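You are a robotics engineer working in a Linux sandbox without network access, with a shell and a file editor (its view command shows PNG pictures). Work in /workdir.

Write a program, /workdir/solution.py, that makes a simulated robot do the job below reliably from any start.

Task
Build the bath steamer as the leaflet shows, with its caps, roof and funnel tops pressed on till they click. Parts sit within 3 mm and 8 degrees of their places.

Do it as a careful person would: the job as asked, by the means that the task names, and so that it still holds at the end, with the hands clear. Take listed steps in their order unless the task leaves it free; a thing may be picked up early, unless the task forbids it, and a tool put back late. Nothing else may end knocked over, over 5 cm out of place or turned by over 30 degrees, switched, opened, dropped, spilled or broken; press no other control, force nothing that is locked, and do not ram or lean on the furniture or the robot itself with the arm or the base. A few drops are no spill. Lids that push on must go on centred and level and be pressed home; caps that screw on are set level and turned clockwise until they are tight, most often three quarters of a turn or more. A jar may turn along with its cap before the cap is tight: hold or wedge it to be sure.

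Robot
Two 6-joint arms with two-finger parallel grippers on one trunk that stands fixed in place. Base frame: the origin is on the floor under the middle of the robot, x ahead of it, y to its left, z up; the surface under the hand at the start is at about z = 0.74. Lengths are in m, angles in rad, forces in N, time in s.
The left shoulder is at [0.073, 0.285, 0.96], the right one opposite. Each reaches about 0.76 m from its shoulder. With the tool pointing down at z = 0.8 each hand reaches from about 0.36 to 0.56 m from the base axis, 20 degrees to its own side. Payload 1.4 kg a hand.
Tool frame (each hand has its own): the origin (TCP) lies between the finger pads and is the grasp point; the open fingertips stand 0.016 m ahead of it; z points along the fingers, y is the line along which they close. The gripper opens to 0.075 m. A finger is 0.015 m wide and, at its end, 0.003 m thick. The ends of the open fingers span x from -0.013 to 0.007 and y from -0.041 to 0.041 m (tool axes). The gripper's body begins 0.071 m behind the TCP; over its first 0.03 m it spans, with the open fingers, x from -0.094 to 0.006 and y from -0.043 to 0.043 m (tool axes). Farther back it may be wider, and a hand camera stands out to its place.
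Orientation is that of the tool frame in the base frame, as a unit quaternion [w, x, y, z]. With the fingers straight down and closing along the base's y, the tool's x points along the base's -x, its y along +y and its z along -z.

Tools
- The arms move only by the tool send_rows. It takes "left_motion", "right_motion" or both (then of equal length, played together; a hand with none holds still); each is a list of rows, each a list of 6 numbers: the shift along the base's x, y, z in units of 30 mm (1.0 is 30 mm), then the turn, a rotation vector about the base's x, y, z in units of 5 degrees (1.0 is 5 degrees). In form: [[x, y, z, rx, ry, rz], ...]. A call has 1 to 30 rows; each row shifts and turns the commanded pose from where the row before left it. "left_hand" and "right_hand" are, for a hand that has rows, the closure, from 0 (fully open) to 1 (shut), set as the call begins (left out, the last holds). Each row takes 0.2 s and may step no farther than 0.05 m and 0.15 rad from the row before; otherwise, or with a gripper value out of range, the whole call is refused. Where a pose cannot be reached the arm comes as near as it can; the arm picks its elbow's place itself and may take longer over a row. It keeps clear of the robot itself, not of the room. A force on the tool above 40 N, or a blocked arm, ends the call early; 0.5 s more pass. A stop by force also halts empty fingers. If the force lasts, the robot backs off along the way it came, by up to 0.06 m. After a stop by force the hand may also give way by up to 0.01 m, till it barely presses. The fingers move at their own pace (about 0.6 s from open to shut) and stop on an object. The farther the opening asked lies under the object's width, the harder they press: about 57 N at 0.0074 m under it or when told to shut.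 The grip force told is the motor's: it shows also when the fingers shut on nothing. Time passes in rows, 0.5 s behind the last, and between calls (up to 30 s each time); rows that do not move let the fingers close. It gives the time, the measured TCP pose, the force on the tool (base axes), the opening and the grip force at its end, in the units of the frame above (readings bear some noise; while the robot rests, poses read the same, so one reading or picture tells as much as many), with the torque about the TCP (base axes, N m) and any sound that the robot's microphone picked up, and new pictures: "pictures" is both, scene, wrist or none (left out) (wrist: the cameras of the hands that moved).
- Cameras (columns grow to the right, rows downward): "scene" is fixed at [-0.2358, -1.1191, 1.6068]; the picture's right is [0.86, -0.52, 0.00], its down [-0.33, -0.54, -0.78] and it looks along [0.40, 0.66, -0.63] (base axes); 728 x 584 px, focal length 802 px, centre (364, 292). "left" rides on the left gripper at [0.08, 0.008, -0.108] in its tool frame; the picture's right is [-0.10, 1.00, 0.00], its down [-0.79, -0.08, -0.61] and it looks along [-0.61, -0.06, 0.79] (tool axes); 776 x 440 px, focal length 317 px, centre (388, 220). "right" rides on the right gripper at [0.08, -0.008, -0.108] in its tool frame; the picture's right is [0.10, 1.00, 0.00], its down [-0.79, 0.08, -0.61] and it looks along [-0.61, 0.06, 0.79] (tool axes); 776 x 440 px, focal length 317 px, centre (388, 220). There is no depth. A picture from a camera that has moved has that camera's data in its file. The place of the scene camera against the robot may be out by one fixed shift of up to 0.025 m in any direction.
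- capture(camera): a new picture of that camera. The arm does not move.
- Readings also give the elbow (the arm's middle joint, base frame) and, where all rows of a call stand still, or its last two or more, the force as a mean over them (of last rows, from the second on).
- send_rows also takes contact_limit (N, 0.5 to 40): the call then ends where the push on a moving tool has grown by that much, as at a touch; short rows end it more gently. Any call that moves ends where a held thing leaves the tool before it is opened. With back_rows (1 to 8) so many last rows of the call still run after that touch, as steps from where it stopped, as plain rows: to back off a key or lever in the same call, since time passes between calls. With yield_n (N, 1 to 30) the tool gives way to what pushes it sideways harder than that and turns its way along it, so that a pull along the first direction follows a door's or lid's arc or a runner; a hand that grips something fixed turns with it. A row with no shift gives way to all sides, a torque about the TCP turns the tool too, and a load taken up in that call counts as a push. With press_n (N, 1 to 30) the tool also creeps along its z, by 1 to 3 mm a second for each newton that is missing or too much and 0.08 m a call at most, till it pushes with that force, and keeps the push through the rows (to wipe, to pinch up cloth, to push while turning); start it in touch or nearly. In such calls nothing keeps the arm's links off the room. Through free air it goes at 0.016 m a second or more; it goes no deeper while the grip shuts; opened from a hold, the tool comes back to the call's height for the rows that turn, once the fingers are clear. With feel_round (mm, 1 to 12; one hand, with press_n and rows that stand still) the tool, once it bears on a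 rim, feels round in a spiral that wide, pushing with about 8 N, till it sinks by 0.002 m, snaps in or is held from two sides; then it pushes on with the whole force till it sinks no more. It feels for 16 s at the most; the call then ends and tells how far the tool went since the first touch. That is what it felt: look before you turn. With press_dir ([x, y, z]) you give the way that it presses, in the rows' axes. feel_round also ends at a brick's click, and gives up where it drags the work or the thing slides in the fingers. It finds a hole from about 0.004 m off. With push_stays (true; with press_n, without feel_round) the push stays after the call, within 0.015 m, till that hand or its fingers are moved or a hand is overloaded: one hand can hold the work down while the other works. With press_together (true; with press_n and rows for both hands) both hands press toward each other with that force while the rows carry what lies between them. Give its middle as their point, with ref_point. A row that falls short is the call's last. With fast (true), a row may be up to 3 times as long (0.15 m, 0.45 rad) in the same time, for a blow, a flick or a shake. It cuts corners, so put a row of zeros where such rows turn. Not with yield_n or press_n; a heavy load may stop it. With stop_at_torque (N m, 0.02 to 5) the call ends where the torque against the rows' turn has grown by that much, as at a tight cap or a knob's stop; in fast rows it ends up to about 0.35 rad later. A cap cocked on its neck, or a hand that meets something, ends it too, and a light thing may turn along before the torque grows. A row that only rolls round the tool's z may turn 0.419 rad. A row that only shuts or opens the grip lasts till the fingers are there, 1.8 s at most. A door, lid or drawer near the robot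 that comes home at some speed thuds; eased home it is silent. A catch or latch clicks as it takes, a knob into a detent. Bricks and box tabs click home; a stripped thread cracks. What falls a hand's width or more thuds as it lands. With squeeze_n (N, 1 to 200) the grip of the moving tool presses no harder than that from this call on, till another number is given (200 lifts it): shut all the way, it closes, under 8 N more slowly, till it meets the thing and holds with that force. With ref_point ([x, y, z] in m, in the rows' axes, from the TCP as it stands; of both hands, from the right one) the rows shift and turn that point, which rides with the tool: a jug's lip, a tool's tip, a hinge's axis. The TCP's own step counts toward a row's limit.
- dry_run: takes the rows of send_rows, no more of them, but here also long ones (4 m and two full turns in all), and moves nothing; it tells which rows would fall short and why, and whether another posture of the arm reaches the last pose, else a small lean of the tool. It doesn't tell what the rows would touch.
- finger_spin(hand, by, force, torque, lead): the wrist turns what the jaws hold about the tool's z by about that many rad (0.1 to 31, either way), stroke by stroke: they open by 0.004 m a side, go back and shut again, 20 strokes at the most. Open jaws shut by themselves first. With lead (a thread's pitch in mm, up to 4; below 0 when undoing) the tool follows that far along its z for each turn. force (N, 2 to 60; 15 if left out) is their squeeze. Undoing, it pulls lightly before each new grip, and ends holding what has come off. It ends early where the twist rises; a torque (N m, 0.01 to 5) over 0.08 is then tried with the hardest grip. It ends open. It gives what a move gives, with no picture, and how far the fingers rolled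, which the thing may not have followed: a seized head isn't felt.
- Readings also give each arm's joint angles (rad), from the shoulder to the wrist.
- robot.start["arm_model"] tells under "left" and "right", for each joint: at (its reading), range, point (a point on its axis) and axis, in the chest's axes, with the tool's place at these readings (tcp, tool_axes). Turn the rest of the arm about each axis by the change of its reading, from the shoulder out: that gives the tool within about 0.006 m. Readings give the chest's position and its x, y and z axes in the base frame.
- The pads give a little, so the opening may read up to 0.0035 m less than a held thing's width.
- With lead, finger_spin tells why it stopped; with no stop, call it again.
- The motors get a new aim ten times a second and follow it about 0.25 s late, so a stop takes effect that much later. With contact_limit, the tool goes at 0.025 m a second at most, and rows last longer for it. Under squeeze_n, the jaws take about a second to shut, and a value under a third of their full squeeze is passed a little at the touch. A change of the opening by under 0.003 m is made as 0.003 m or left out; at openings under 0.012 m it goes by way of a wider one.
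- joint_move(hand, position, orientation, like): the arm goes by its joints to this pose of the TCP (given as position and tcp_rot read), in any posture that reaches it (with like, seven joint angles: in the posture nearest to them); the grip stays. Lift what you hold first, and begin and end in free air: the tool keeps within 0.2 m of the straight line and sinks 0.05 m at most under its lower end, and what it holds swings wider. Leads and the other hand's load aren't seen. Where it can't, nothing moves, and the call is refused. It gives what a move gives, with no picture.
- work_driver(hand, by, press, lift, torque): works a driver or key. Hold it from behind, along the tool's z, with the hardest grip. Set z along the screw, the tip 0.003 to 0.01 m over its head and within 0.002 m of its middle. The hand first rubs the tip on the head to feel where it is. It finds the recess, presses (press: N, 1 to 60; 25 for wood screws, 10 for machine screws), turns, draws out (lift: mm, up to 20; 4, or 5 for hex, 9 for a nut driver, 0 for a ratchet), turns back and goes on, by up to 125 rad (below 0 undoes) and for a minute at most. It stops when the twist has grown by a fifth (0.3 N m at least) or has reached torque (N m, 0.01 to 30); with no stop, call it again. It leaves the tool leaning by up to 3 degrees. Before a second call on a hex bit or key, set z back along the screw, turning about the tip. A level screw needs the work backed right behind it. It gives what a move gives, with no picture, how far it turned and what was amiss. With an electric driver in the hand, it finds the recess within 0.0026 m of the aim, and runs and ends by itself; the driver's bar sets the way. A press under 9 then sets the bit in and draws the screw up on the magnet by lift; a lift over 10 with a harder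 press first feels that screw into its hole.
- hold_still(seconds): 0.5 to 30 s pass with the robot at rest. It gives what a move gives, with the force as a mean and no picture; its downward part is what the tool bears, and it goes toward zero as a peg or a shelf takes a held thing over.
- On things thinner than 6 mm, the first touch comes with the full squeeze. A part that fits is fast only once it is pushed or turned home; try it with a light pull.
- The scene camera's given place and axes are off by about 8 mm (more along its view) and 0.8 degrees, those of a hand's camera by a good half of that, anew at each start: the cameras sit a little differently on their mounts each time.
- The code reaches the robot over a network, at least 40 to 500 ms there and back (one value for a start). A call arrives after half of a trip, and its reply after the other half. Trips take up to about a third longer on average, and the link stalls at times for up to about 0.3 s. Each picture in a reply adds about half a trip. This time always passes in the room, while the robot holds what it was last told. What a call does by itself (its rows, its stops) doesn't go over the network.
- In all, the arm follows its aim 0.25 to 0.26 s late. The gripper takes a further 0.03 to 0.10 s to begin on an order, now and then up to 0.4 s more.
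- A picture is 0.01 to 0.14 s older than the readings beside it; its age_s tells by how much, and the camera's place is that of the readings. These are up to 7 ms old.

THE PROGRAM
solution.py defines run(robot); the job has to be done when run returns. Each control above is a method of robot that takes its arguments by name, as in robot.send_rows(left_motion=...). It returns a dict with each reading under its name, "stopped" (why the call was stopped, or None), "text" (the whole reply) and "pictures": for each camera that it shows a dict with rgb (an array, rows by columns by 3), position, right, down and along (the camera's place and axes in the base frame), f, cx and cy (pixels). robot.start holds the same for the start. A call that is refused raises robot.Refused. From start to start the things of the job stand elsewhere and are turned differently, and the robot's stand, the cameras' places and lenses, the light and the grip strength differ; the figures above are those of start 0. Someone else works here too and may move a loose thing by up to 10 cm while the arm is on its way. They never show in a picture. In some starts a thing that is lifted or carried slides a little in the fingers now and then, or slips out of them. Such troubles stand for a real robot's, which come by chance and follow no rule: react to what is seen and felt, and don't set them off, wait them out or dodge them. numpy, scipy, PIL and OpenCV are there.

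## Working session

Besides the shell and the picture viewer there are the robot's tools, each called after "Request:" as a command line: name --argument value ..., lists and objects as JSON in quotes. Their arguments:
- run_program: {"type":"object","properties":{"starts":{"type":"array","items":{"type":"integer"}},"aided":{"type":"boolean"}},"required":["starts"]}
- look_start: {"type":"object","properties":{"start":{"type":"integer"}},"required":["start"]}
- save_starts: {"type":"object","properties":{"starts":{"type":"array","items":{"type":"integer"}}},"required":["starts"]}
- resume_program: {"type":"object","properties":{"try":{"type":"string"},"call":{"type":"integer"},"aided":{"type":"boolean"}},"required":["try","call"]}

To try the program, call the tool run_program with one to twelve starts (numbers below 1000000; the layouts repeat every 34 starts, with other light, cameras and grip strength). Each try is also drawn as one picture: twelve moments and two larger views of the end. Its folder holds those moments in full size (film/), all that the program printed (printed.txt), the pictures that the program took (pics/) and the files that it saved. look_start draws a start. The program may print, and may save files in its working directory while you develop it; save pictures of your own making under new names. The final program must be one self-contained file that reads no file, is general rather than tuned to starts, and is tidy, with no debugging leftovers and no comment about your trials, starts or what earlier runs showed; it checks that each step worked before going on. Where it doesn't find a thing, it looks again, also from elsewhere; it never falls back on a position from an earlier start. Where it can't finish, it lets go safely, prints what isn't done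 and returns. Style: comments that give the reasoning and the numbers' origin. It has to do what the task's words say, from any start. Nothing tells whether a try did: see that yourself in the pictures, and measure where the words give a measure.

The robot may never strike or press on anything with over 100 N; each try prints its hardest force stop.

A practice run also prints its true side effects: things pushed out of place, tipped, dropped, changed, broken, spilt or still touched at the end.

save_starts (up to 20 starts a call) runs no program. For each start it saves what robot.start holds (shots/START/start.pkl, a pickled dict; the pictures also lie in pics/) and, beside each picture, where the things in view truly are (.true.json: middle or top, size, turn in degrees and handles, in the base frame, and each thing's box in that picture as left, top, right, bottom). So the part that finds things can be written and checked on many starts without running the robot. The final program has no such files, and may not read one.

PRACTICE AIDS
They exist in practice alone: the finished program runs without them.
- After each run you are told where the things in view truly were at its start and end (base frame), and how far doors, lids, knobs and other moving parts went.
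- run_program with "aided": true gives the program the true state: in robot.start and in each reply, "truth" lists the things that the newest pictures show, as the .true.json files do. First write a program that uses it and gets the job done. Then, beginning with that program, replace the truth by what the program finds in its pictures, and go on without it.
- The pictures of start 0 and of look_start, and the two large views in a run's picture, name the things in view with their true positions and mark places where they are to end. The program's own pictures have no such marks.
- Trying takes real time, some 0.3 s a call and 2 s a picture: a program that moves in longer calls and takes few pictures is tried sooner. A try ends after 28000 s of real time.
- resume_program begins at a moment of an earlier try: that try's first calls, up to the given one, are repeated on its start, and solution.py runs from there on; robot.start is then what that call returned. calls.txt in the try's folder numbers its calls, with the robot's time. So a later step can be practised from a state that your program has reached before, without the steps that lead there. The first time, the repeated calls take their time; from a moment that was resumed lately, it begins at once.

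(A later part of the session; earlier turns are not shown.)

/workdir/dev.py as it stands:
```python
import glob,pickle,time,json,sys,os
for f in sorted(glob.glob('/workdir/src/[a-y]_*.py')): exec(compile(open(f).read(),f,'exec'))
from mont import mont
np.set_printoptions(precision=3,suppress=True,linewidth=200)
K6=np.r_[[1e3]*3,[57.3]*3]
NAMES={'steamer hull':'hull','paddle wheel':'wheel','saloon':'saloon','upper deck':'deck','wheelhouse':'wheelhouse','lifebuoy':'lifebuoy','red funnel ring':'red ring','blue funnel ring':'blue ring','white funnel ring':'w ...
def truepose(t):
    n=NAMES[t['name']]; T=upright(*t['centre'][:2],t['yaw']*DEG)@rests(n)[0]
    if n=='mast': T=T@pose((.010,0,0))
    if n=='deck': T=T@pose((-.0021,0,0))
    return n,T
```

```bash
cd /workdir && wc -l src/* && cat src/g_job.py
```

```text
   140 src/a_geom.py
   163 src/b_models.py
   250 src/c_view.py
   383 src/d_world.py
   410 src/e_plan.py
   204 src/f_arm.py
   398 src/g_job.py
    65 src/y_dev.py
  2013 total


# ---------------------------------------------------------------- the job

# Views that between them cover the table: swing, radius, twist and tilt as for polar().
SURVEY = {"left": ((-5, 0.22, -30), (-45, 0.33), (-35, 0.22, 60), (-5, 0.34, 90), (-5, 0.42, 0, 8),
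                   (-5, 0.42, -30, 8), (-15, 0.5, 0, 22)),
          "right": ((-45, 0.22, 30), (-45, 0.28), (-35, 0.42, -30, 8), (-15, 0.42, 0, 8), (-15, 0.5, 0, 22),
                    (15, 0.5, 0, 22), (15, 0.34, 30), (15, 0.34, 60), (-25, 0.28, 60), (-45, 0.28, 60))}
STANDING = ("mast", "lifebuoy", "sailor", "captain")     # nothing holds these in their seats
# Sideways offsets (mm) for further tries at a pin or socket, along and across the
# fingers' heading. The camera judges least well along it.
PROBES = ((0, 0), (0, 0), (1.6, 0), (-1.6, 0), (0, 1.4), (0, -1.4), (3.2, 0), (-3.2, 0))


class Job:
    def __init__(self, robot):
        self.world = World()
        self.arms = {side: Arm(robot, self.world, side) for side in SIDES}
        self.arm = None        # the one that is at work
        self.tried = None      # the arm and the pose that it is making for
        self.resets = collections.Counter()
        self.troubles = (Trouble, robot.Refused)

    def use(self, side):
        """Give an arm the table to itself."""
        if self.arm and self.arm.side != side:
            self.arm.travel(PARKED[self.arm.side])
        self.arm = self.arms[side]
        return self.arm

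    # ---- looking

    def missing(self):
        return [thing for thing in self.world.things
                if thing.frame is None and not thing.seat and all(thing is not arm.held for arm in self.arms.values())]

    def lookout(self, side, *place, z=0.97):
        return self.arms[side].raised(polar(side, *place, z=z - 0.1), 0.1)

    def survey(self):
        world, shots = self.world, []
        for side in ("right", "left"):
            arm = self.arms[side]
            first = (arm.picture, arm.opening)
            arm.travel(PARKED[side], 0.03, pictures="wrist")
            arm.find_mount([first, (arm.picture, arm.opening)])
            shots += [(arm, *first), (arm, arm.picture, arm.opening)]
        for side in ("right", "left"):
            arm = self.use(side)
            for place in SURVEY[side]:
                with contextlib.suppress(*self.troubles):
                    arm.travel(self.lookout(side, *place), OPEN, pictures="wrist")
                    shots.append((arm, arm.picture, arm.opening))
        # The first pass starts from readings that are degrees off; the second one doesn't.
        for least in (0.65, 0.5):
            world.start_over()
            for arm, picture, opening in shots:
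                self.take_in(Look(world, arm.side, picture, arm.mount, opening), False, least)
        log("missing", self.missing())  #DEV

    def take_in(self, look, astray, least):
        look.follow()
        for thing in self.world.known():
            if thing.doubts > 1 and not thing.seat:
                self.world.lose(thing)
        look.discover(self.missing(), astray, least)

    def look(self, least=0.55):
        """Take a picture, and measure the held thing and all that is in view."""
        look = self.arm.view()
        self.take_in(look, True, least)
        shown(look)  #DEV
        return look

    def views_of(self, point):
        """Poses from which a hand sees a point from near and from different sides, if possible just ahead of its fingers."""
        room, views = Room(self.world), []
        sides = sorted(SIDES, key=lambda side: norm(point - shoulder(side)) - 0.1 * (side == self.arm.side))
        for twist in np.array([0, 50, -50, 90, -90]) * DEG:
            for back, side in itertools.product((0.03, 0.08, 0.13, 0.18), sides):
                x, y, _ = point - shoulder(side)
                heading = np.arctan2(y, x) + twist
                tool = hand_pose(apply(upright(*point[:2], heading, 0.87), (-back, 0, 0)), heading, 0)
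                tool = self.arms[side].raised(tool, 0.05)
                if self.world.leeway(side, tool) > 0 and room.clearance(side, tool, OPEN) > 0.012:
                    views.append((side, tool))
                    break
        return views

    def search(self, thing, rounds):
        """Look for a thing, first where it was or is glimpsed, then all over the table and again from other places."""
        thing.glimpses = 0
        for swing, z, least in ((0, 0.97, 0.55), (-8, 0.93, 0.45))[:rounds]:
            where, near = np.array([0.35, 0, 1.0]), []
            views = [(side, self.lookout(side, place[0] + swing, *place[1:], z=z))
                     for side in SIDES for place in SURVEY[side]]
            while views and thing.frame is None:
                if thing.last is not None and norm(thing.last[:3, 3] - where) > 0.04:
                    where, near = thing.last[:3, 3], self.views_of(thing.last[:3, 3])
                views.sort(key=lambda view: norm(view[1][:2, 3] - where[:2]) + 0.15 * (view[0] != self.arm.side))
                side, tool = (near or views).pop(0)
                arm = self.use(side)
                arm.travel(tool, None if arm.held else OPEN, pictures="wrist")
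                self.look(least)
        return thing.frame is not None

    def approach(self, thing, goal, opening=None):
        """Travel to a pose by a thing, making sure on the way and there that it hasn't been moved."""
        world, planned = self.world, thing.frame
        group = set(world.steamer() if thing is world.hull else [thing])

        def lacking(look):
            return group & look.sought and not group & look.seen

        for height in (0.05, 0):
            self.arm.travel(self.arm.raised(goal(), height) if height else goal(), opening, pictures="wrist")
            if lacking(self.look()) and lacking(self.look()) and not height and thing.frame is not None:
                world.lose(thing)
                raise Trouble(f"the {thing} can't be made out from here")
            if thing.frame is None or (
                    abs(gap(alike(thing.kind, thing.frame, planned), planned)) > np.repeat((0.012, 0.2), 3)).any():
                raise Trouble(f"the {thing} isn't where it was")
            if world.hull.frame is None:
                raise Trouble("the hull isn't where it was")

    # ---- handling

    @staticmethod
    def sidestep(thing, frame, tool, width):
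        step = way_out(thing.kind, inv(frame) @ tool, width) if frame[2, 2] > 0.9 else None
        return np.zeros(3) if step is None else step

    def reach(self, thing, plan):
        """Bring the open fingers to a grip on a thing; gives the thing's frame as the grip means it."""
        arm = self.use(plan.side)

        def part():
            return alike(thing.kind, thing.frame, plan.pick @ inv(plan.grip.frame))

        top = apply(thing.frame, cloud(thing.kind))[:, 2].max()
        rise = UP * np.clip(top + 0.012 - apply(plan.pick, HEEL)[2], 0.015, HOVER)
        rise += part()[:3, :3] @ self.sidestep(thing, part(), plan.pick, plan.grip.width)
        self.tried = (plan.side, plan.pick)
        self.approach(thing, lambda: shifted(part() @ plan.grip.frame, rise), min(plan.grip.width + WIDE, OPEN))
        arm.steer(shifted(part() @ plan.grip.frame, rise * (1 - 0.006 / rise[2])), height=0.6)
        arm.settle(part() @ plan.grip.frame, 1.2 * MM, rise / rise[2])
        log("  at", gap(arm.tool, part() @ plan.grip.frame) * K6, arm.force)  #DEV
        return part()

    def grasp(self, thing, plan):
        part, arm = self.reach(thing, plan), self.arm
        arm.fingers(0)
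        log("  width", arm.opening * 1e3, plan.grip.width * 1e3, arm.force)  #DEV
        if abs(arm.opening - plan.grip.width) > 4 * MM:
            arm.fingers(plan.grip.width + WIDE)
            raise Trouble(f"the fingers missed the {thing}")
        # Closing centres the part between the fingers and leaves the rest of the miss.
        miss = (inv(arm.tool) @ part @ plan.grip.frame)[:3, 3] * (1, 0, 1)
        return pose(miss) @ inv(plan.grip.frame)

    def pick(self, thing, plan):
        hold, arm = self.grasp(thing, plan), self.arm
        arm.held, arm.hold, arm.width = thing, hold, arm.opening
        self.world.put(thing, None)
        self.tried = (plan.side, plan.place)
        arm.rise(0.025)

    def let_go(self, frame, seat=None):
        """Take the push off the held part, which now rests in that pose, open, and draw the fingers off it."""
        arm, thing = self.arm, self.arm.held
        thing.seat, arm.held = seat, None
        thing.berth = seat and inv(self.world.hull.frame) @ frame
        self.world.put(thing, frame)
        thing.votes = 50.0
        arm.rise(0)
        arm.fingers(max(arm.width + LOOSE + MM, 13 * MM))
        top = apply(frame, cloud(thing.kind))[:, 2].max()
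        step = frame[:3, :3] @ self.sidestep(thing, frame, arm.tool, arm.width)
        if top - apply(arm.tool, HEEL)[2] > HOVER:
            arm.rise(HOVER, step)
        arm.rise(max(top + 0.015 - apply(arm.tool, HEEL)[2], 0.025), pictures="wrist")
        self.look()
        log("  sits", gap(thing.frame, frame) * K6 if thing.frame is not None else None, thing.doubts)  #DEV

    def holder(self, frame, near):
        """The tool pose that puts the held part in a pose, as it now lies in the fingers."""
        arm = self.arm
        return alike(arm.held.kind, frame, near @ arm.hold) @ inv(arm.hold)

    def check_hold(self, tool):
        arm = self.arm
        if self.world.leeway(arm.side, tool) < -0.05 or (
                Room(self.world).clearance(arm.side, tool, arm.width + 2 * MM) < -1.5 * MM):
            raise Trouble(f"the {arm.held} lies too far askew in the fingers")

    def set_down(self, plan):
        arm, frame = self.arm, plan.place @ inv(plan.grip.frame)
        self.tried = (plan.side, plan.place)
        arm.travel(shifted(self.holder(frame, plan.place), UP * 0.02), pictures="wrist")
        self.look()
        if Room(self.world).spare(arm.held.kind, frame) < CELL:
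            raise Trouble("something else is in that place")
        for height in (10, 3, 0, -2, -4, -6):
            miss = arm.steer(shifted(self.holder(frame, plan.place), UP * height * MM), 0.5, 0.6 * (height > 5))
            if miss[2] > 2 * MM and height < 0:
                break
        self.let_go(frame)

    def put_by(self):
        """Set the held part down wherever there is room: so that it rests if possible, or else as it hangs."""
        arm, room = self.arm, Room(self.world)
        kind, hold = arm.held.kind, [Grip(inv(arm.hold), arm.width, 0)]
        hanging = pose(rotation=(hand_pose(UP, 0, 10 * DEG) @ arm.hold)[:3, :3])
        hanging[2, 3] = -apply(hanging, cloud(kind))[:, 2].min()
        for rest, lift in itertools.product(rests(kind) + [hanging], (0, 5 * MM, 12 * MM)):
            plan = cheapest(None, [Stances(room, kind, shifted(spot, UP * lift), hold, sides=[arm.side])
                                   for spot in room.spots(kind, rest)])
            if plan.cost < np.inf:
                return self.set_down(plan._replace(place=shifted(plan.place, -UP * lift)))
        raise Trouble(f"there is no place for the {kind}")

    def thread(self, seat, aim):
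        """Lower the held part onto its pin or into its socket; tells whether it got home.

        The arm gives about 1 mm for 2 N, so a part that stays 4.5 mm behind its aim is resting on something.
        """
        arm, clicks = self.arm, self.arm.clicks
        arm.settle(aim(seat.entry + 3), 0.9 * MM)
        end, idle = 0 if seat.click else -3, arm.force[2]
        heights = [h for h in seat.entry - np.array([-1, 1.5, 4, 7]) if h > end + 1] + [5] * (seat.entry > 16) + [end]
        for height in heights:
            # Once the part is guided, steering against the guide would only push the steamer about.
            miss = arm.steer(aim(height), 0.5 * (height > seat.entry - 3), pace=0.007) / MM
            log("  h", float(height), miss, arm.force)  #DEV
            if height + miss[2] > seat.entry - 2 and (miss[2] > 4.5 or (miss[2] > 2.5 and arm.force[2] > idle + 9)):
                return False
            if miss[2] > (8 if seat.click else 4.5):
                break
        # A push fit takes 10 to 20 N. The arm bends under that, the more so the more the hand
        # is tilted, and is steered to keep the part in its place and level.
        trim = arm.trim
        while seat.click and arm.clicks == clicks and arm.force[2] < 30 and miss[2] < (34 if height + miss[2] < 4 else 12):
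            height -= 2
            miss = arm.steer(aim(height), 0.5, turn=0.6, pace=0.005) / MM
            log("  p", float(height), miss, arm.force, gap(arm.tool, aim(height))[3:] / DEG)  #DEV
        arm.trim = trim
        return arm.clicks > clicks if seat.click else height + miss[2] < 3

    def fit_in(self, seat, plan):
        world, arm = self.world, self.arm

        def aim(height, offset=(0, 0)):
            tool = self.holder(seat_pose(world, seat), plan.place)
            across = tool[:3, 1]
            return shifted(tool, (UP * height + np.cross(across, UP) * offset[0] + across * offset[1]) * MM)

        self.approach(world.hull, lambda: aim(seat.entry + 12))
        for offset in PROBES:
            self.check_hold(aim(0))
            home = self.thread(seat, functools.partial(aim, offset=offset))
            # The steamer stands loose, so every touch may have shifted it a little.
            world.loosen(world.steamer(), belief((1, 1, 0.05), (0.05, 0.05, 0.5)))
            if home:
                return self.let_go(aim(0) @ arm.hold, seat)
            log("  JAM", CALLS[0])  #DEV
            arm.move(aim(seat.entry + 13), 0.008, pictures="wrist")
            if world.hull not in self.look().seen:
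                raise Trouble("the hull isn't where it was")
        raise Trouble(f"the {seat.kind} doesn't go home")

    def inspect(self, place):
        """Look from near at the parts that just stand in their seats round a place. One that is off
        by more than two thirds of what the task allows counts as loose again, and so is set anew."""
        world = self.world
        parts = [thing for thing in world.steamer() if thing.kind in STANDING and norm(thing.frame[:3, 3] - place) < 0.06]
        for part in parts:
            world.loosen([part], belief((1, 1, 2), (2.5, 2.5, 8)))
        for side, tool in self.views_of(place)[:3]:
            self.use(side).travel(tool, OPEN, pictures="wrist")
            self.look()
        for part in set(parts) & set(world.known()):
            due = seat_pose(world, part.seat)
            miss = gap(alike(part.kind, part.frame, due), due)
            log("inspect", part, miss * K6, part.doubts)  #DEV
            if (part.doubts > 1 or norm(miss[:3]) > 2.2 * MM or norm(miss[3:]) > 5 * DEG) and self.resets[part] < 2:
                self.resets[part] += 1
                part.seat = None

    def slide(self, thing, plan):
        """Move a thing over the table: the steamer held in the fingers, a part under their tips."""
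        towed = thing is self.world.hull
        start = (self.grasp if towed else self.reach)(thing, plan)
        arm, first, down = self.arm, self.arm.tool, np.zeros(3)
        # Friction lifts a hand that is drawn in by up to 6 mm, so it is aimed well below what it touches.
        while not towed and down[2] > -0.024 and arm.force[2] < 12 and gap(arm.tool, first)[2] - down[2] < 0.012:
            down -= UP * 3 * MM
            arm.steer(shifted(first, down), 0.5)
        log("  press", gap(arm.tool, first) * K6, arm.force)  #DEV
        step = gap(plan.place @ inv(plan.grip.frame), plan.pick @ inv(plan.grip.frame))
        way = [nudged(thing.frame, step * share) @ inv(thing.frame) @ first for share in np.linspace(0.1, 1, 10)]
        arm.play([self.world.reading(arm.side, shifted(tool, down)) for tool in way], 0.008)
        log("  slid", gap(arm.tool, way[-1]) * K6, arm.force)  #DEV
        votes = thing.votes
        self.world.put(thing, nudged(thing.frame, step))
        thing.votes = votes
        arm.fingers(plan.grip.width + WIDE)
        arm.rise(HOVER, pictures="wrist")
        if thing not in self.look().seen and thing.frame is not None:
            self.world.lose(thing)

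    # ---- the order of things

    def advance(self, seats):
        """Make the next move toward filling the first of these seats."""
        world, seat = self.world, seats[0]
        parts = [thing for thing in world.known() if thing.kind == seat.kind and not thing.seat]
        for arm in self.arms.values():
            if arm.held and world.hull.frame is not None:
                self.use(arm.side)
                return self.put_by()
        for thing in self.missing():
            needed = thing is world.hull or (thing.kind == seat.kind and not parts)
            # A thing that has gone astray could be in the hand's way, so it is looked for at once.
            if needed or thing.last is not None:
                found = self.search(thing, 2 if needed else 1)
                if needed and not found:
                    raise Trouble(f"the {thing} can't be found")
                thing.last = None
                return None
        plan = towing(world, seats)
        if plan.cost < np.inf:
            return self.slide(world.hull, plan)
        plan, direct, thing = min(((*carrying(world, thing, seat), thing) for thing in parts), key=lambda o: o[0].cost)
        log(seat.kind, plan.side, plan.cost, direct, "call", CALLS[0], tilts_of(plan))  #DEV
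        if plan.cost == np.inf:
            access = cheapest(None, [seat_stances(Room(world, parts), seat)])
            blocked = (functools.partial(seat_stances, seat=seat) if access.cost == np.inf else
                       functools.partial(Stances, kind=thing.kind, frame=thing.frame, holds=grips(thing.kind)))
            wanted, direct = thing, False
            thing, plan = clearing(world, wanted, blocked)
            log("CLEAR", thing, plan.cost)  #DEV
            if not thing:
                plan = fetching(world, wanted) if access.cost < np.inf else NO_PLAN
                log("FETCH", plan.cost)  #DEV
                if plan.cost == np.inf:
                    world.lose(wanted)      # so that it is looked at afresh, from near
                    raise Trouble(f"neither arm can bring the {wanted} to its place")
                return self.slide(wanted, plan)
        self.pick(thing, plan)
        if not direct:
            return self.set_down(plan)
        self.fit_in(seat, plan)
        return self.inspect(thing.frame[:3, 3]) if thing.kind in STANDING and thing.frame is not None else None

    def recover(self, trouble):
        """Back off upward, and shun the pose that went wrong."""
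        log("TROUBLE", CALLS[0], trouble)  #DEV
        if self.tried:
            self.world.failed.append(self.tried)
        with contextlib.suppress(*self.troubles):
            self.arm.rise(0.03 * (self.arm.tool[2, 3] < 0.93), pictures="wrist")
            self.look()

    def left_to_do(self):
        return [seat for seat in STEPS if not any(thing.seat is seat for thing in self.world.things)]

    def build(self):
        tries = collections.Counter()
        while self.left_to_do():
            seats, self.tried = self.left_to_do(), None
            tries[seats[0]] += 1
            if tries[seats[0]] > 16:
                return
            checkpoint(self)  #DEV
            try:
                self.advance(seats)
            except self.troubles as trouble:
                self.recover(trouble)

    def leave(self):
        """Set down what is still held, and draw the hand away."""
        for _ in range(4):
            try:
                if self.arm.held:
                    self.put_by()
                return self.arm.travel(PARKED[self.arm.side])
            except self.troubles as trouble:
                self.recover(trouble)


def run(robot):
    job = Job(robot)
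    job.survey()
    job.build()
    job.leave()
    if job.left_to_do():
        print("Not done:", ", ".join(seat.kind for seat in job.left_to_do()))
```

```bash
cd /workdir && cat src/d_world.py; cat rep.py; ls runs/024_start24 | head -20; ls runs/024_start24/pics | head
```

```text
# ---------------------------------------------------------------- where things are

KIT = ("hull", "deck", "saloon", "wheel", "roof", "wheelhouse", "mast", "sailor", "captain", "lifebuoy",
       *2 * ("red ring", "blue ring", "white ring", "funnel top", "cap"))
FOUND, ABSENT = 0.5, 0.3       # share of its outline that a picture shows of a thing that is there, or isn't


def lever(arm):
    """Turns a rigid body's step at one point into its step at that point plus arm."""
    out = np.eye(6)
    out[:3, 3:] = np.cross(np.eye(3), arm).T
    return out


class Thing:
    def __init__(self, kind, slot):
        self.kind, self.solids, self.slot = kind, SHAPES[kind], slot
        self.frame = None      # None while it is not found or is in a hand
        self.seat = None       # its step in the leaflet, once it is on the steamer
        self.berth = None      # and then its pose in the hull's frame
        self.last = None       # where it was when it went missing
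        self.doubts = 0        # pictures in a row that should have shown it and didn't
        self.glimpses = 0      # pictures that showed it since, but too poorly to go by
        self.votes = 0.0       # for its lying this way round

    def __repr__(self):
        return self.kind


class World:
    """A Kalman filter over the poses of all things and the errors of both arms.

    An arm's readings are off by degrees, but repeatably so. Its 24 numbers are
    offsets of its joints, of its base and of its tool, which leave about 0.5 mm
    and 0.2 degrees unexplained, and that rest, which fades as the arm moves on.
    """
    ARM_SPREAD = np.r_[np.array([1.2, 1.2, 1.2, 2.0, 2.0, 3.0]) * DEG,
                       [8 * MM] * 3, [0.8 * DEG] * 3, [2.5 * MM] * 3, [0.3 * DEG] * 3,
                       [0.7 * MM] * 3, [0.2 * DEG] * 3]
    PIVOT = (0.27, 0.0, 0.0)       # from the shoulder to where the readings err least

    def __init__(self):
        self.slots = {"left": slice(0, 24), "right": slice(24, 48)}
        self.errors = {side: np.zeros(24) for side in SIDES}
        self.looked = {side: np.eye(4) for side in SIDES}
        self.things = [Thing(kind, slice(48 + 6 * i, 54 + 6 * i)) for i, kind in enumerate(KIT)]
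        self.hull = self.things[0]
        self.failed = []       # (side, tool pose) of tries that went wrong
        self.start_over()

    def start_over(self):
        """Keep the estimates but forget how sure they were."""
        self.spread = np.diag(np.r_[self.ARM_SPREAD, self.ARM_SPREAD, np.zeros(6 * len(KIT))] ** 2)
        self.bare = np.zeros(len(CELLS), bool)
        for thing in self.known():
            self.put(thing, thing.frame)

    def known(self, but=None):
        return [thing for thing in self.things if thing.frame is not None and thing is not but]

    def bodies(self, but=None):
        return [(thing.solids, thing.frame) for thing in self.known(but)]

    def steamer(self):
        return [thing for thing in self.known() if thing.seat or thing is self.hull]

    def tabletop(self, clouds=()):
        """The cells where bare table was seen or these points lie, and gaps of up to 12 cm between them."""
        table = cv2.morphologyEx(np.uint8(self.bare.reshape(GRID)), cv2.MORPH_OPEN, np.ones((3, 3)))
        for points in clouds:
            table[cell_of(points)] = 1
        return cv2.morphologyEx(table, cv2.MORPH_CLOSE, np.ones((13, 13)))

    def offsets(self, side):
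        """An arm's errors as joint angles, a pose before the arm and a pose behind it."""
        joints, base, own, rest = self.errors[side].reshape(4, 6)
        pivot = pose(shoulder(side) + self.PIVOT)
        return joints, nudged(pivot, base) @ inv(pivot), nudged(pose(), own + rest)

    def tool(self, side, read):
        """The true pose of a tool that reads so, and its slopes by the arm's errors."""
        joints, before, behind = self.offsets(side)
        tool, places, axes = chain(side, joints_for(side, read) + joints)
        own = np.kron(np.eye(2), tool[:3, :3])
        return before @ tool @ behind, np.c_[np.c_[np.cross(axes, tool[:3, 3] - places), axes].T,
                                             lever(tool[:3, 3] - shoulder(side) - self.PIVOT), own, own]

    def joints(self, side, tools):
        """What the joints read when the tool truly has these poses."""
        joints, before, behind = self.offsets(side)
        return joints_for(side, inv(before) @ tools @ inv(behind)) - joints

    def leeway(self, side, tools):
        """How far, in rad, the tightest joint is from the end of its range, as read or in truth."""
        joints = np.array([self.joints(side, tools), joints_for(side, tools)])
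        return np.minimum(joints - LOWEST, HIGHEST - joints).min((0, -1))

    def reading(self, side, tool):
        return chain(side, self.joints(side, tool))[0]

    def put(self, thing, frame):
        """Set a thing's pose anew, or with None take it off the map. The hull takes its parts along."""
        thing.frame, thing.doubts, thing.votes = frame, 0, 0.0
        self.spread[thing.slot] = self.spread[:, thing.slot] = 0
        if frame is not None and thing.seat:
            follows = lever(frame[:3, 3] - self.hull.frame[:3, 3])
            self.spread[thing.slot] = follows @ self.spread[self.hull.slot]
            self.spread[:, thing.slot] = self.spread[:, self.hull.slot] @ follows.T
        if frame is not None:
            self.spread[thing.slot, thing.slot] += inv(freedom(thing))
        for part in self.things:
            if part.seat and thing is self.hull:
                self.put(part, None if frame is None else frame @ part.berth)

    def lose(self, thing):
        log("lost", thing)  #DEV
        thing.last = thing.frame
        self.put(thing, None)

    def loosen(self, things, prior):
        """Allow that these things have moved as one body."""
        ways = np.zeros((len(self.spread), 6))
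        for thing in things:
            ways[thing.slot] = lever(thing.frame[:3, 3] - things[0].frame[:3, 3])
        self.spread += ways @ inv(prior) @ ways.T

    def arrive(self, side, read):
        step = gap(read, self.looked[side])
        kept = 0.97 * np.exp(-norm(step[:3]) / 0.15 - norm(step[3:]) / 0.5)
        rest = slice(self.slots[side].stop - 6, self.slots[side].stop)
        self.looked[side] = read
        self.errors[side][-6:] *= kept
        self.spread[rest] *= kept
        self.spread[:, rest] *= kept
        self.distrust(side, np.sqrt(1 - kept ** 2))

    def distrust(self, side, times):
        rest = slice(self.slots[side].stop - 6, self.slots[side].stop)
        self.spread[rest, rest] += np.diag((times * self.ARM_SPREAD[-6:]) ** 2)

    def update(self, slopes, info, pull):
        """Take in a measurement of slopes @ state, given in information form."""
        shared = self.spread @ slopes.T
        # No fit is truer than the shapes are, about 0.15 mm.
        gain = shared @ inv(np.eye(6) + info @ (slopes @ shared + inv(belief(0.15, 0.1))))
        step = gain @ pull
        self.spread -= gain @ info @ shared.T
        self.spread = (self.spread + self.spread.T) / 2
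        for side in SIDES:
            self.errors[side] += step[self.slots[side]]
        for thing in self.known():
            thing.frame = nudged(thing.frame, step[thing.slot])


def rests(kind):
    """The poses in which a part can lie on the table, its upright one first."""
    over, aside, along = rot((np.pi, 0, 0)), rot((np.pi / 2, 0, 0)), rot((0, np.pi / 2, 0))
    turns = {"deck": (), "hull": (), "wheel": (), "roof": (over,), "saloon": (aside,), "cap": (over, along),
             "funnel top": (over, along), "wheelhouse": (over, along),
             "mast": [along @ rot(UP * roll * DEG) for roll in (-100, -60, -20, 20, 60, 100)]}.get(kind, (along,))
    corners = np.concatenate([solid.corners for solid in SHAPES[kind] if not solid.hollow])
    return [pose((0, 0, -(corners @ turn[2]).min()), turn) for turn in (np.eye(3), *turns)]


def freedom(thing):
    """What is known of a thing just from its being in its seat or on the table. The wheel and a lying mast also roll."""
    axle = thing.frame[:3, 1 if thing.kind == "wheel" else 2]
    rolls = thing.kind in ("wheel", "mast") and abs(axle[2]) < 0.5
    axes = np.c_[np.cross(axle, UP), axle, UP] if rolls else np.eye(3)
    shift, yaw = (0.6, 1 if thing.kind in ("wheel", "saloon", "deck") else 5) if thing.seat else ((30, 30, 0.3), 15)
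    return belief(shift, (0.3, 8 if rolls else 0.3, yaw), axes)


class Look:
    """One picture from a hand, and what it tells about the world."""

    def __init__(self, world, side, picture, mount, opening):
        self.world, self.side, self.mount, self.opening = world, side, mount, opening
        axes = Rotation.from_matrix(np.c_[picture["right"], picture["down"], picture["along"]])
        self.read = pose(picture["position"], axes.as_matrix()) @ inv(MOUNTS[side])
        world.arrive(side, self.read)
        self.view = View(picture, world.tool(side, self.read)[0] @ mount)
        self.load, self.sought, self.seen = [], set(), set()
        self.aim()
        pixels = self.view.project(CELLS)
        shown = np.flatnonzero(self.view.shows(pixels) & (norm(self.view.local(CELLS), axis=1) < 0.75))
        table = cv2.erode(cv2.blur(self.view.colours[..., TABLE], (3, 3)), np.ones((3, 3)))
        world.bare[shown] |= table[tuple(pixels[shown, ::-1].round().astype(int).T)] > 0.7
        self.view.tabletop = world.tabletop()

    def aim(self):
        self.tool, self.slopes = self.world.tool(self.side, self.read)
        self.view.frame = self.tool @ self.mount

    def others(self, thing=None):
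        return (hand_bodies(self.side, self.opening, self.tool) + self.world.bodies(thing) + [(SHELF, np.eye(4))]
                + [(solids, self.tool @ place) for solids, place in self.load])

    def exposed(self, thing):
        """How much of a thing's outline (0 to 1) nothing should hide."""
        body = [(thing.solids, thing.frame)]
        corners = apply(thing.frame, np.concatenate([solid.corners for solid in thing.solids]))
        within = self.view.shows(self.view.project(corners), 4).mean()
        if not within or norm(self.view.local(thing.frame[:3, 3])) > 0.6:
            return 0.0
        alone, among = (self.view.outline(body, others, 5.0) for others in ([], self.others(thing)))
        return within * len(among[0]) / max(len(alone[0]), 8)

    def relation(self, thing):
        """Slopes of a thing's pose against the camera by the filter's state."""
        slopes = np.zeros((6, len(self.world.spread)))
        slopes[:, thing.slot] = np.eye(6)
        slopes[:, self.world.slots[self.side]] = -lever(thing.frame[:3, 3] - self.tool[:3, 3]) @ self.slopes
        return slopes

    def match(self, thing, span=0, reaches=(5, 3, 2), again=True):
        """Fit a thing near where it is believed to be; gives the fit and its pull."""
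        slopes = self.relation(thing)
        prior = inv(slopes @ self.world.spread @ slopes.T + inv(belief((3, 3, 0.3), (0.3, 0.3, 3))))
        fit = self.view.fit([(thing.solids, np.eye(4))], thing.frame, self.others(thing), prior, span, reaches)
        # The pole fits however the mast is turned, so its pennant is looked for all round.
        turn = again and thing.kind == "mast" and fit.share > ABSENT and self.view.pennant(fit.frame, self.others(thing))
        if turn:
            log("TURNED", turn / DEG)  #DEV
            thing.frame = thing.frame @ upright(0, 0, turn + yaw_of(inv(thing.frame) @ fit.frame), 0)
            self.world.loosen([thing], belief(0.01, (0.01, 0.01, 10), thing.frame[:3, :3]))
            return self.match(thing, span, reaches, False)
        return fit, (fit.info + prior) @ gap(fit.frame, thing.frame)

    def accept(self, thing, fit, pull):
        slopes = self.relation(thing)
        step = gap(fit.frame, thing.frame)
        if step @ inv(slopes @ self.world.spread @ slopes.T + inv(belief(0.4, (0.5, 0.5, 30)))) @ step > 16:
            # Four spreads off: the thing has been shifted, or the arm errs more than usual here.
            self.world.loosen(self.world.steamer() if thing is self.world.hull else [thing], 10 * freedom(thing))
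            self.world.distrust(self.side, norm(step[:3]) / (2 * MM))
            log("shifted", thing, step * K6)  #DEV
        self.world.update(slopes, fit.info, pull)
        self.seen.add(thing)
        thing.doubts = 0
        self.aim()

    def tell_ends(self, deck, frame):
        """Only holes and studs tell the deck's ends apart, so every picture gets a vote."""
        turn = upright(2 * deck.solids[0].centre[0], 0, np.pi, 0)
        others = self.others(deck) + [(deck.solids[:1], frame)]
        deck.votes += np.subtract(*(self.view.support([(deck.solids[1:], f)], others) for f in (frame, frame @ turn)))
        log("deck votes", deck.votes)  #DEV
        if deck.votes < 0:
            deck.frame, deck.votes = deck.frame @ turn, -deck.votes

    def follow(self):
        """Measure every known thing that is in view."""
        for thing in self.world.known():
            exposed = self.exposed(thing)
            if exposed < (0.08 if thing.kind in ("hull", "deck", "saloon") else 0.4):
                continue
            self.sought.add(thing)
            fit, pull = self.match(thing)
            if fit.share < 0.7:
                fit, pull = max((fit, pull), self.match(thing, 24, (8, 5, 3, 2), False), key=lambda m: m[0].share)
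            note(self, thing, fit, exposed)  #DEV
            if fit.share > FOUND:
                self.accept(thing, fit, pull)
                if thing.kind == "deck" and not thing.seat:
                    self.tell_ends(thing, fit.frame)
            elif (fit.share < ABSENT and fit.support < 0 and norm(self.view.local(thing.frame[:3, 3])) < 0.42
                  and exposed > (0.2 if thing is self.world.hull else 0.65)):
                thing.doubts += 1

    def silhouette(self, bodies):
        mask = np.zeros(self.view.size[::-1], np.uint8)
        for solids, frame in bodies:
            for solid in solids:
                corners = apply(frame, solid.corners)
                if self.view.local(corners)[:, 2].min() > 5 * MM:
                    cv2.fillConvexPoly(mask, cv2.convexHull(self.view.project(corners).round().astype(np.int32)), 1)
        return mask

    def guesses(self, kind, free, fallen):
        """Poses in which a part would make one of the patches of its main colour, best first."""
        view, colour = self.view, SHAPES[kind][0].colour
        corners = np.concatenate([solid.corners for solid in SHAPES[kind] if solid.colour == colour])
        middle = (corners.min(0) + corners.max(0)) / 2
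        mask = cv2.morphologyEx(np.uint8(view.colours[..., colour] > 0.5) * free, cv2.MORPH_OPEN, np.ones((3, 3)))
        mask = cv2.morphologyEx(mask, cv2.MORPH_CLOSE, np.ones((15, 15) if kind == "lifebuoy" else (5, 5)))
        found = []
        for contour in cv2.findContours(mask, cv2.RETR_LIST, cv2.CHAIN_APPROX_SIMPLE)[0]:
            patch = cv2.convexHull(contour).astype(np.float32)
            area, centre = moments(patch)
            local = view.local(view.ground(centre, TABLE_Z + 0.015)[0])
            width = np.sqrt(area) * local[2] / view.f
            if area < 60 or norm(local) > 0.55 or not 0.1 < width / np.ptp(corners, axis=0).max() < 1.6:
                continue
            for number, rest in enumerate(rests(kind)[:None if fallen else 1]):
                tries = []
                level = TABLE_Z + apply(rest, middle)[2]
                for yaw in np.arange(0, 1 if kind in ROUND and abs(rest[2, 2]) > 0.9 else 360, 10) * DEG:
                    frame = upright(*view.ground(centre, level)[0, :2], yaw) @ rest
                    for _ in range(3):
                        shape = cv2.convexHull(view.project(apply(frame, corners)).astype(np.float32))
                        own, own_centre = moments(shape)
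                        frame = shifted(frame, np.subtract(*view.ground([centre, own_centre], level)))
                    both = cv2.intersectConvexConvex(patch, shape)[0]
                    tries.append((both / (area + own - both), frame))
                found += [(*t, number) for t in peaks(tries)[:4]]
        return sorted(found, key=lambda t: -t[0])[:8]

    def guesses_near(self, thing, free):
        """Poses near its last one in which a long thing, seen from above, covers most of its
        colour and least of the table's. This also finds one that is half hidden."""
        solids = [solid for solid in thing.solids if solid.colour == thing.solids[0].colour]
        low, high = np.percentile(np.concatenate([solid.corners for solid in solids]), (0, 100), 0)
        cell = (high - low).max() / 60
        steps = np.arange(-0.12 - 40 * cell, 0.12 + 40 * cell, cell)
        found = []
        for number, rest in enumerate(rests(thing.kind)):
            level = TABLE_Z + apply(rest, solids[0].centre)[2]
            spots = box(*(thing.last[i, 3] + steps for i in (0, 1)), [level]).reshape(len(steps), -1, 3)
            own, table = (cv2.remap(self.view.colours[..., colour] * free, self.view.project(spots).astype(np.float32),
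                                    None, cv2.INTER_LINEAR) for colour in (solids[0].colour, TABLE))
            tries = []
            for yaw in np.arange(0, 360, 5) * DEG:
                frame = upright(0, 0, yaw) @ rest
                frame[:2, 3] -= apply(frame, (low + high) / 2)[:2]
                plan = np.zeros((81, 81), np.float32)
                for solid in solids:
                    corners = apply(frame, solid.corners)[:, 1::-1] / cell + 40
                    cv2.fillConvexPoly(plan, cv2.convexHull(corners.round().astype(np.int32)), 1)
                rim = cv2.dilate(plan, np.ones((9, 9))) - plan
                right, bare, spilt = (cv2.filter2D(*pair, borderType=cv2.BORDER_CONSTANT) / plan.sum()
                                      for pair in ((own, -1, plan), (table, -1, plan), (own, -1, rim)))
                at = np.unravel_index((right - bare - spilt).argmax(), own.shape)
                tries.append((right[at] / (right + bare + spilt + 0.1)[at], shifted(frame, spots[at] * (1, 1, 0))))
            found += [(*t, number) for t in peaks(tries)[:2]]
        return found

    def discover(self, wanted, astray, least):
        """Look for missing things in whatever the known ones don't explain. One that has gone
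        astray may also have fallen over, and only a near and open view can tell how it lies."""
        world, self.view.tabletop = self.world, np.ones(GRID)
        for thing in wanted:
            free = 1 - cv2.dilate(self.silhouette(self.others()), np.ones((5, 5)))
            table = world.tabletop([] if thing.last is None else [apply(thing.last, cloud(thing.kind))])
            tries, guesses = [], self.guesses(thing.kind, free, astray)
            if thing.last is not None and thing.kind in ("hull", "deck", "saloon", "mast"):
                guesses += self.guesses_near(thing, free)
            for overlap, frame, rest in guesses:
                if astray and table[cell_of(apply(frame, cloud(thing.kind)))].mean() < 0.5:
                    continue
                world.put(thing, frame)
                fit, pull = self.match(thing, 0, (10, 6, 3, 2))
                if fit.share * overlap ** 0.5 > least:       # an upright part is likelier than a fallen one
                    tries.append((fit.support * fit.share * overlap * (0.8 if rest else 1), thing.frame, fit, pull))
                note(self, thing, fit, -overlap)  #DEV
                world.put(thing, None)
            if not tries:
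                continue
            _, frame, fit, pull = max(tries, key=lambda t: t[0])
            world.put(thing, frame)
            if astray and thing.glimpses < 3 and (norm(self.view.local(frame[:3, 3])) > 0.37
                                                  or self.exposed(thing) < (0.5 if thing is world.hull else 0.85)):
                world.put(thing, None)
                thing.last, thing.glimpses = fit.frame, thing.glimpses + 1
                log("glimpse", thing, fit.share, frame[:3, 3] * 1e3, frame[2, 2])  #DEV
            else:
                thing.last, thing.glimpses = None, 0
                log("found", thing, fit.share, frame[:3, 3] * 1e3, frame[2, 2])  #DEV
                self.accept(thing, fit, pull)


def peaks(tries):
    """Of (overlap, pose) pairs round a full turn, those that overlap well and better than their neighbours."""
    return sorted((t for i, t in enumerate(tries) if max(tries[i - 1][0], tries[(i + 1) % len(tries)][0], 0.55) <= t[0]),
                  key=lambda t: -t[0])


def moments(polygon):
    """Area and centre of a polygon."""
    m = cv2.moments(polygon)
    return m["m00"], np.array([m["m10"], m["m01"]]) / (m["m00"] + 1e-9)
from dev import *
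from PIL import Image
def world_at(d,call):
    cs=sorted(f for f in glob.glob(d+'/c[0-9]*.pkl') if int(f[-8:-4])<=call); c=pickle.load(open(cs[-1],'rb'))
    W=World(); restore(W,c); return W,c
def pic_calls(d):
    out={}; n=0
    for l in open(d+'/calls.txt'):
        pass
    S=pickle.load(open(d+'/sent.pkl','rb'))
    js=[(f,json.load(open(f))) for f in sorted(glob.glob(d+'/pics/*.json')) if 'true' not in f and 'scene' not in f]
    k=0
    for s in S:
        if s['opt'].get('pictures')=='wrist':
            p=(s['read']@MOUNTS[s['side']])[:3,3]
            for j in range(k,len(js)):
                if s['side'] in js[j][0] and norm(np.array(js[j][1]['position'])-p)<1e-3:
                    out[s['n']]=(js[j][0],js[j][1],s); k=j+1; break
    return out
def look_at(W,c,P,call):
    f,j,s=P[call]; pic=dict(j); pic['rgb']=np.array(Image.open(f[:-5]+'.png').convert('RGB'))
    return Look(W,s['side'],pic,c['arms'][s['side']][0],s['w'])
def thing(W,k,i=0): return [t for t in W.things if t.kind==k][i]
c0020.pkl
c0041.pkl
c0067.pkl
c0090.pkl
c0128.pkl
c0169.pkl
c0210.pkl
c0251.pkl
c0292.pkl
c0333.pkl
c0374.pkl
c0415.pkl
c0456.pkl
c0497.pkl
c0538.pkl
c0579.pkl
c0585.pkl
c0607.pkl
c0624.pkl
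c0647.pkl
000_left.json
000_left.png
000_right.json
000_right.png
000_scene.json
000_scene.png
001_right.json
001_right.png
002_left.json
002_left.png
```

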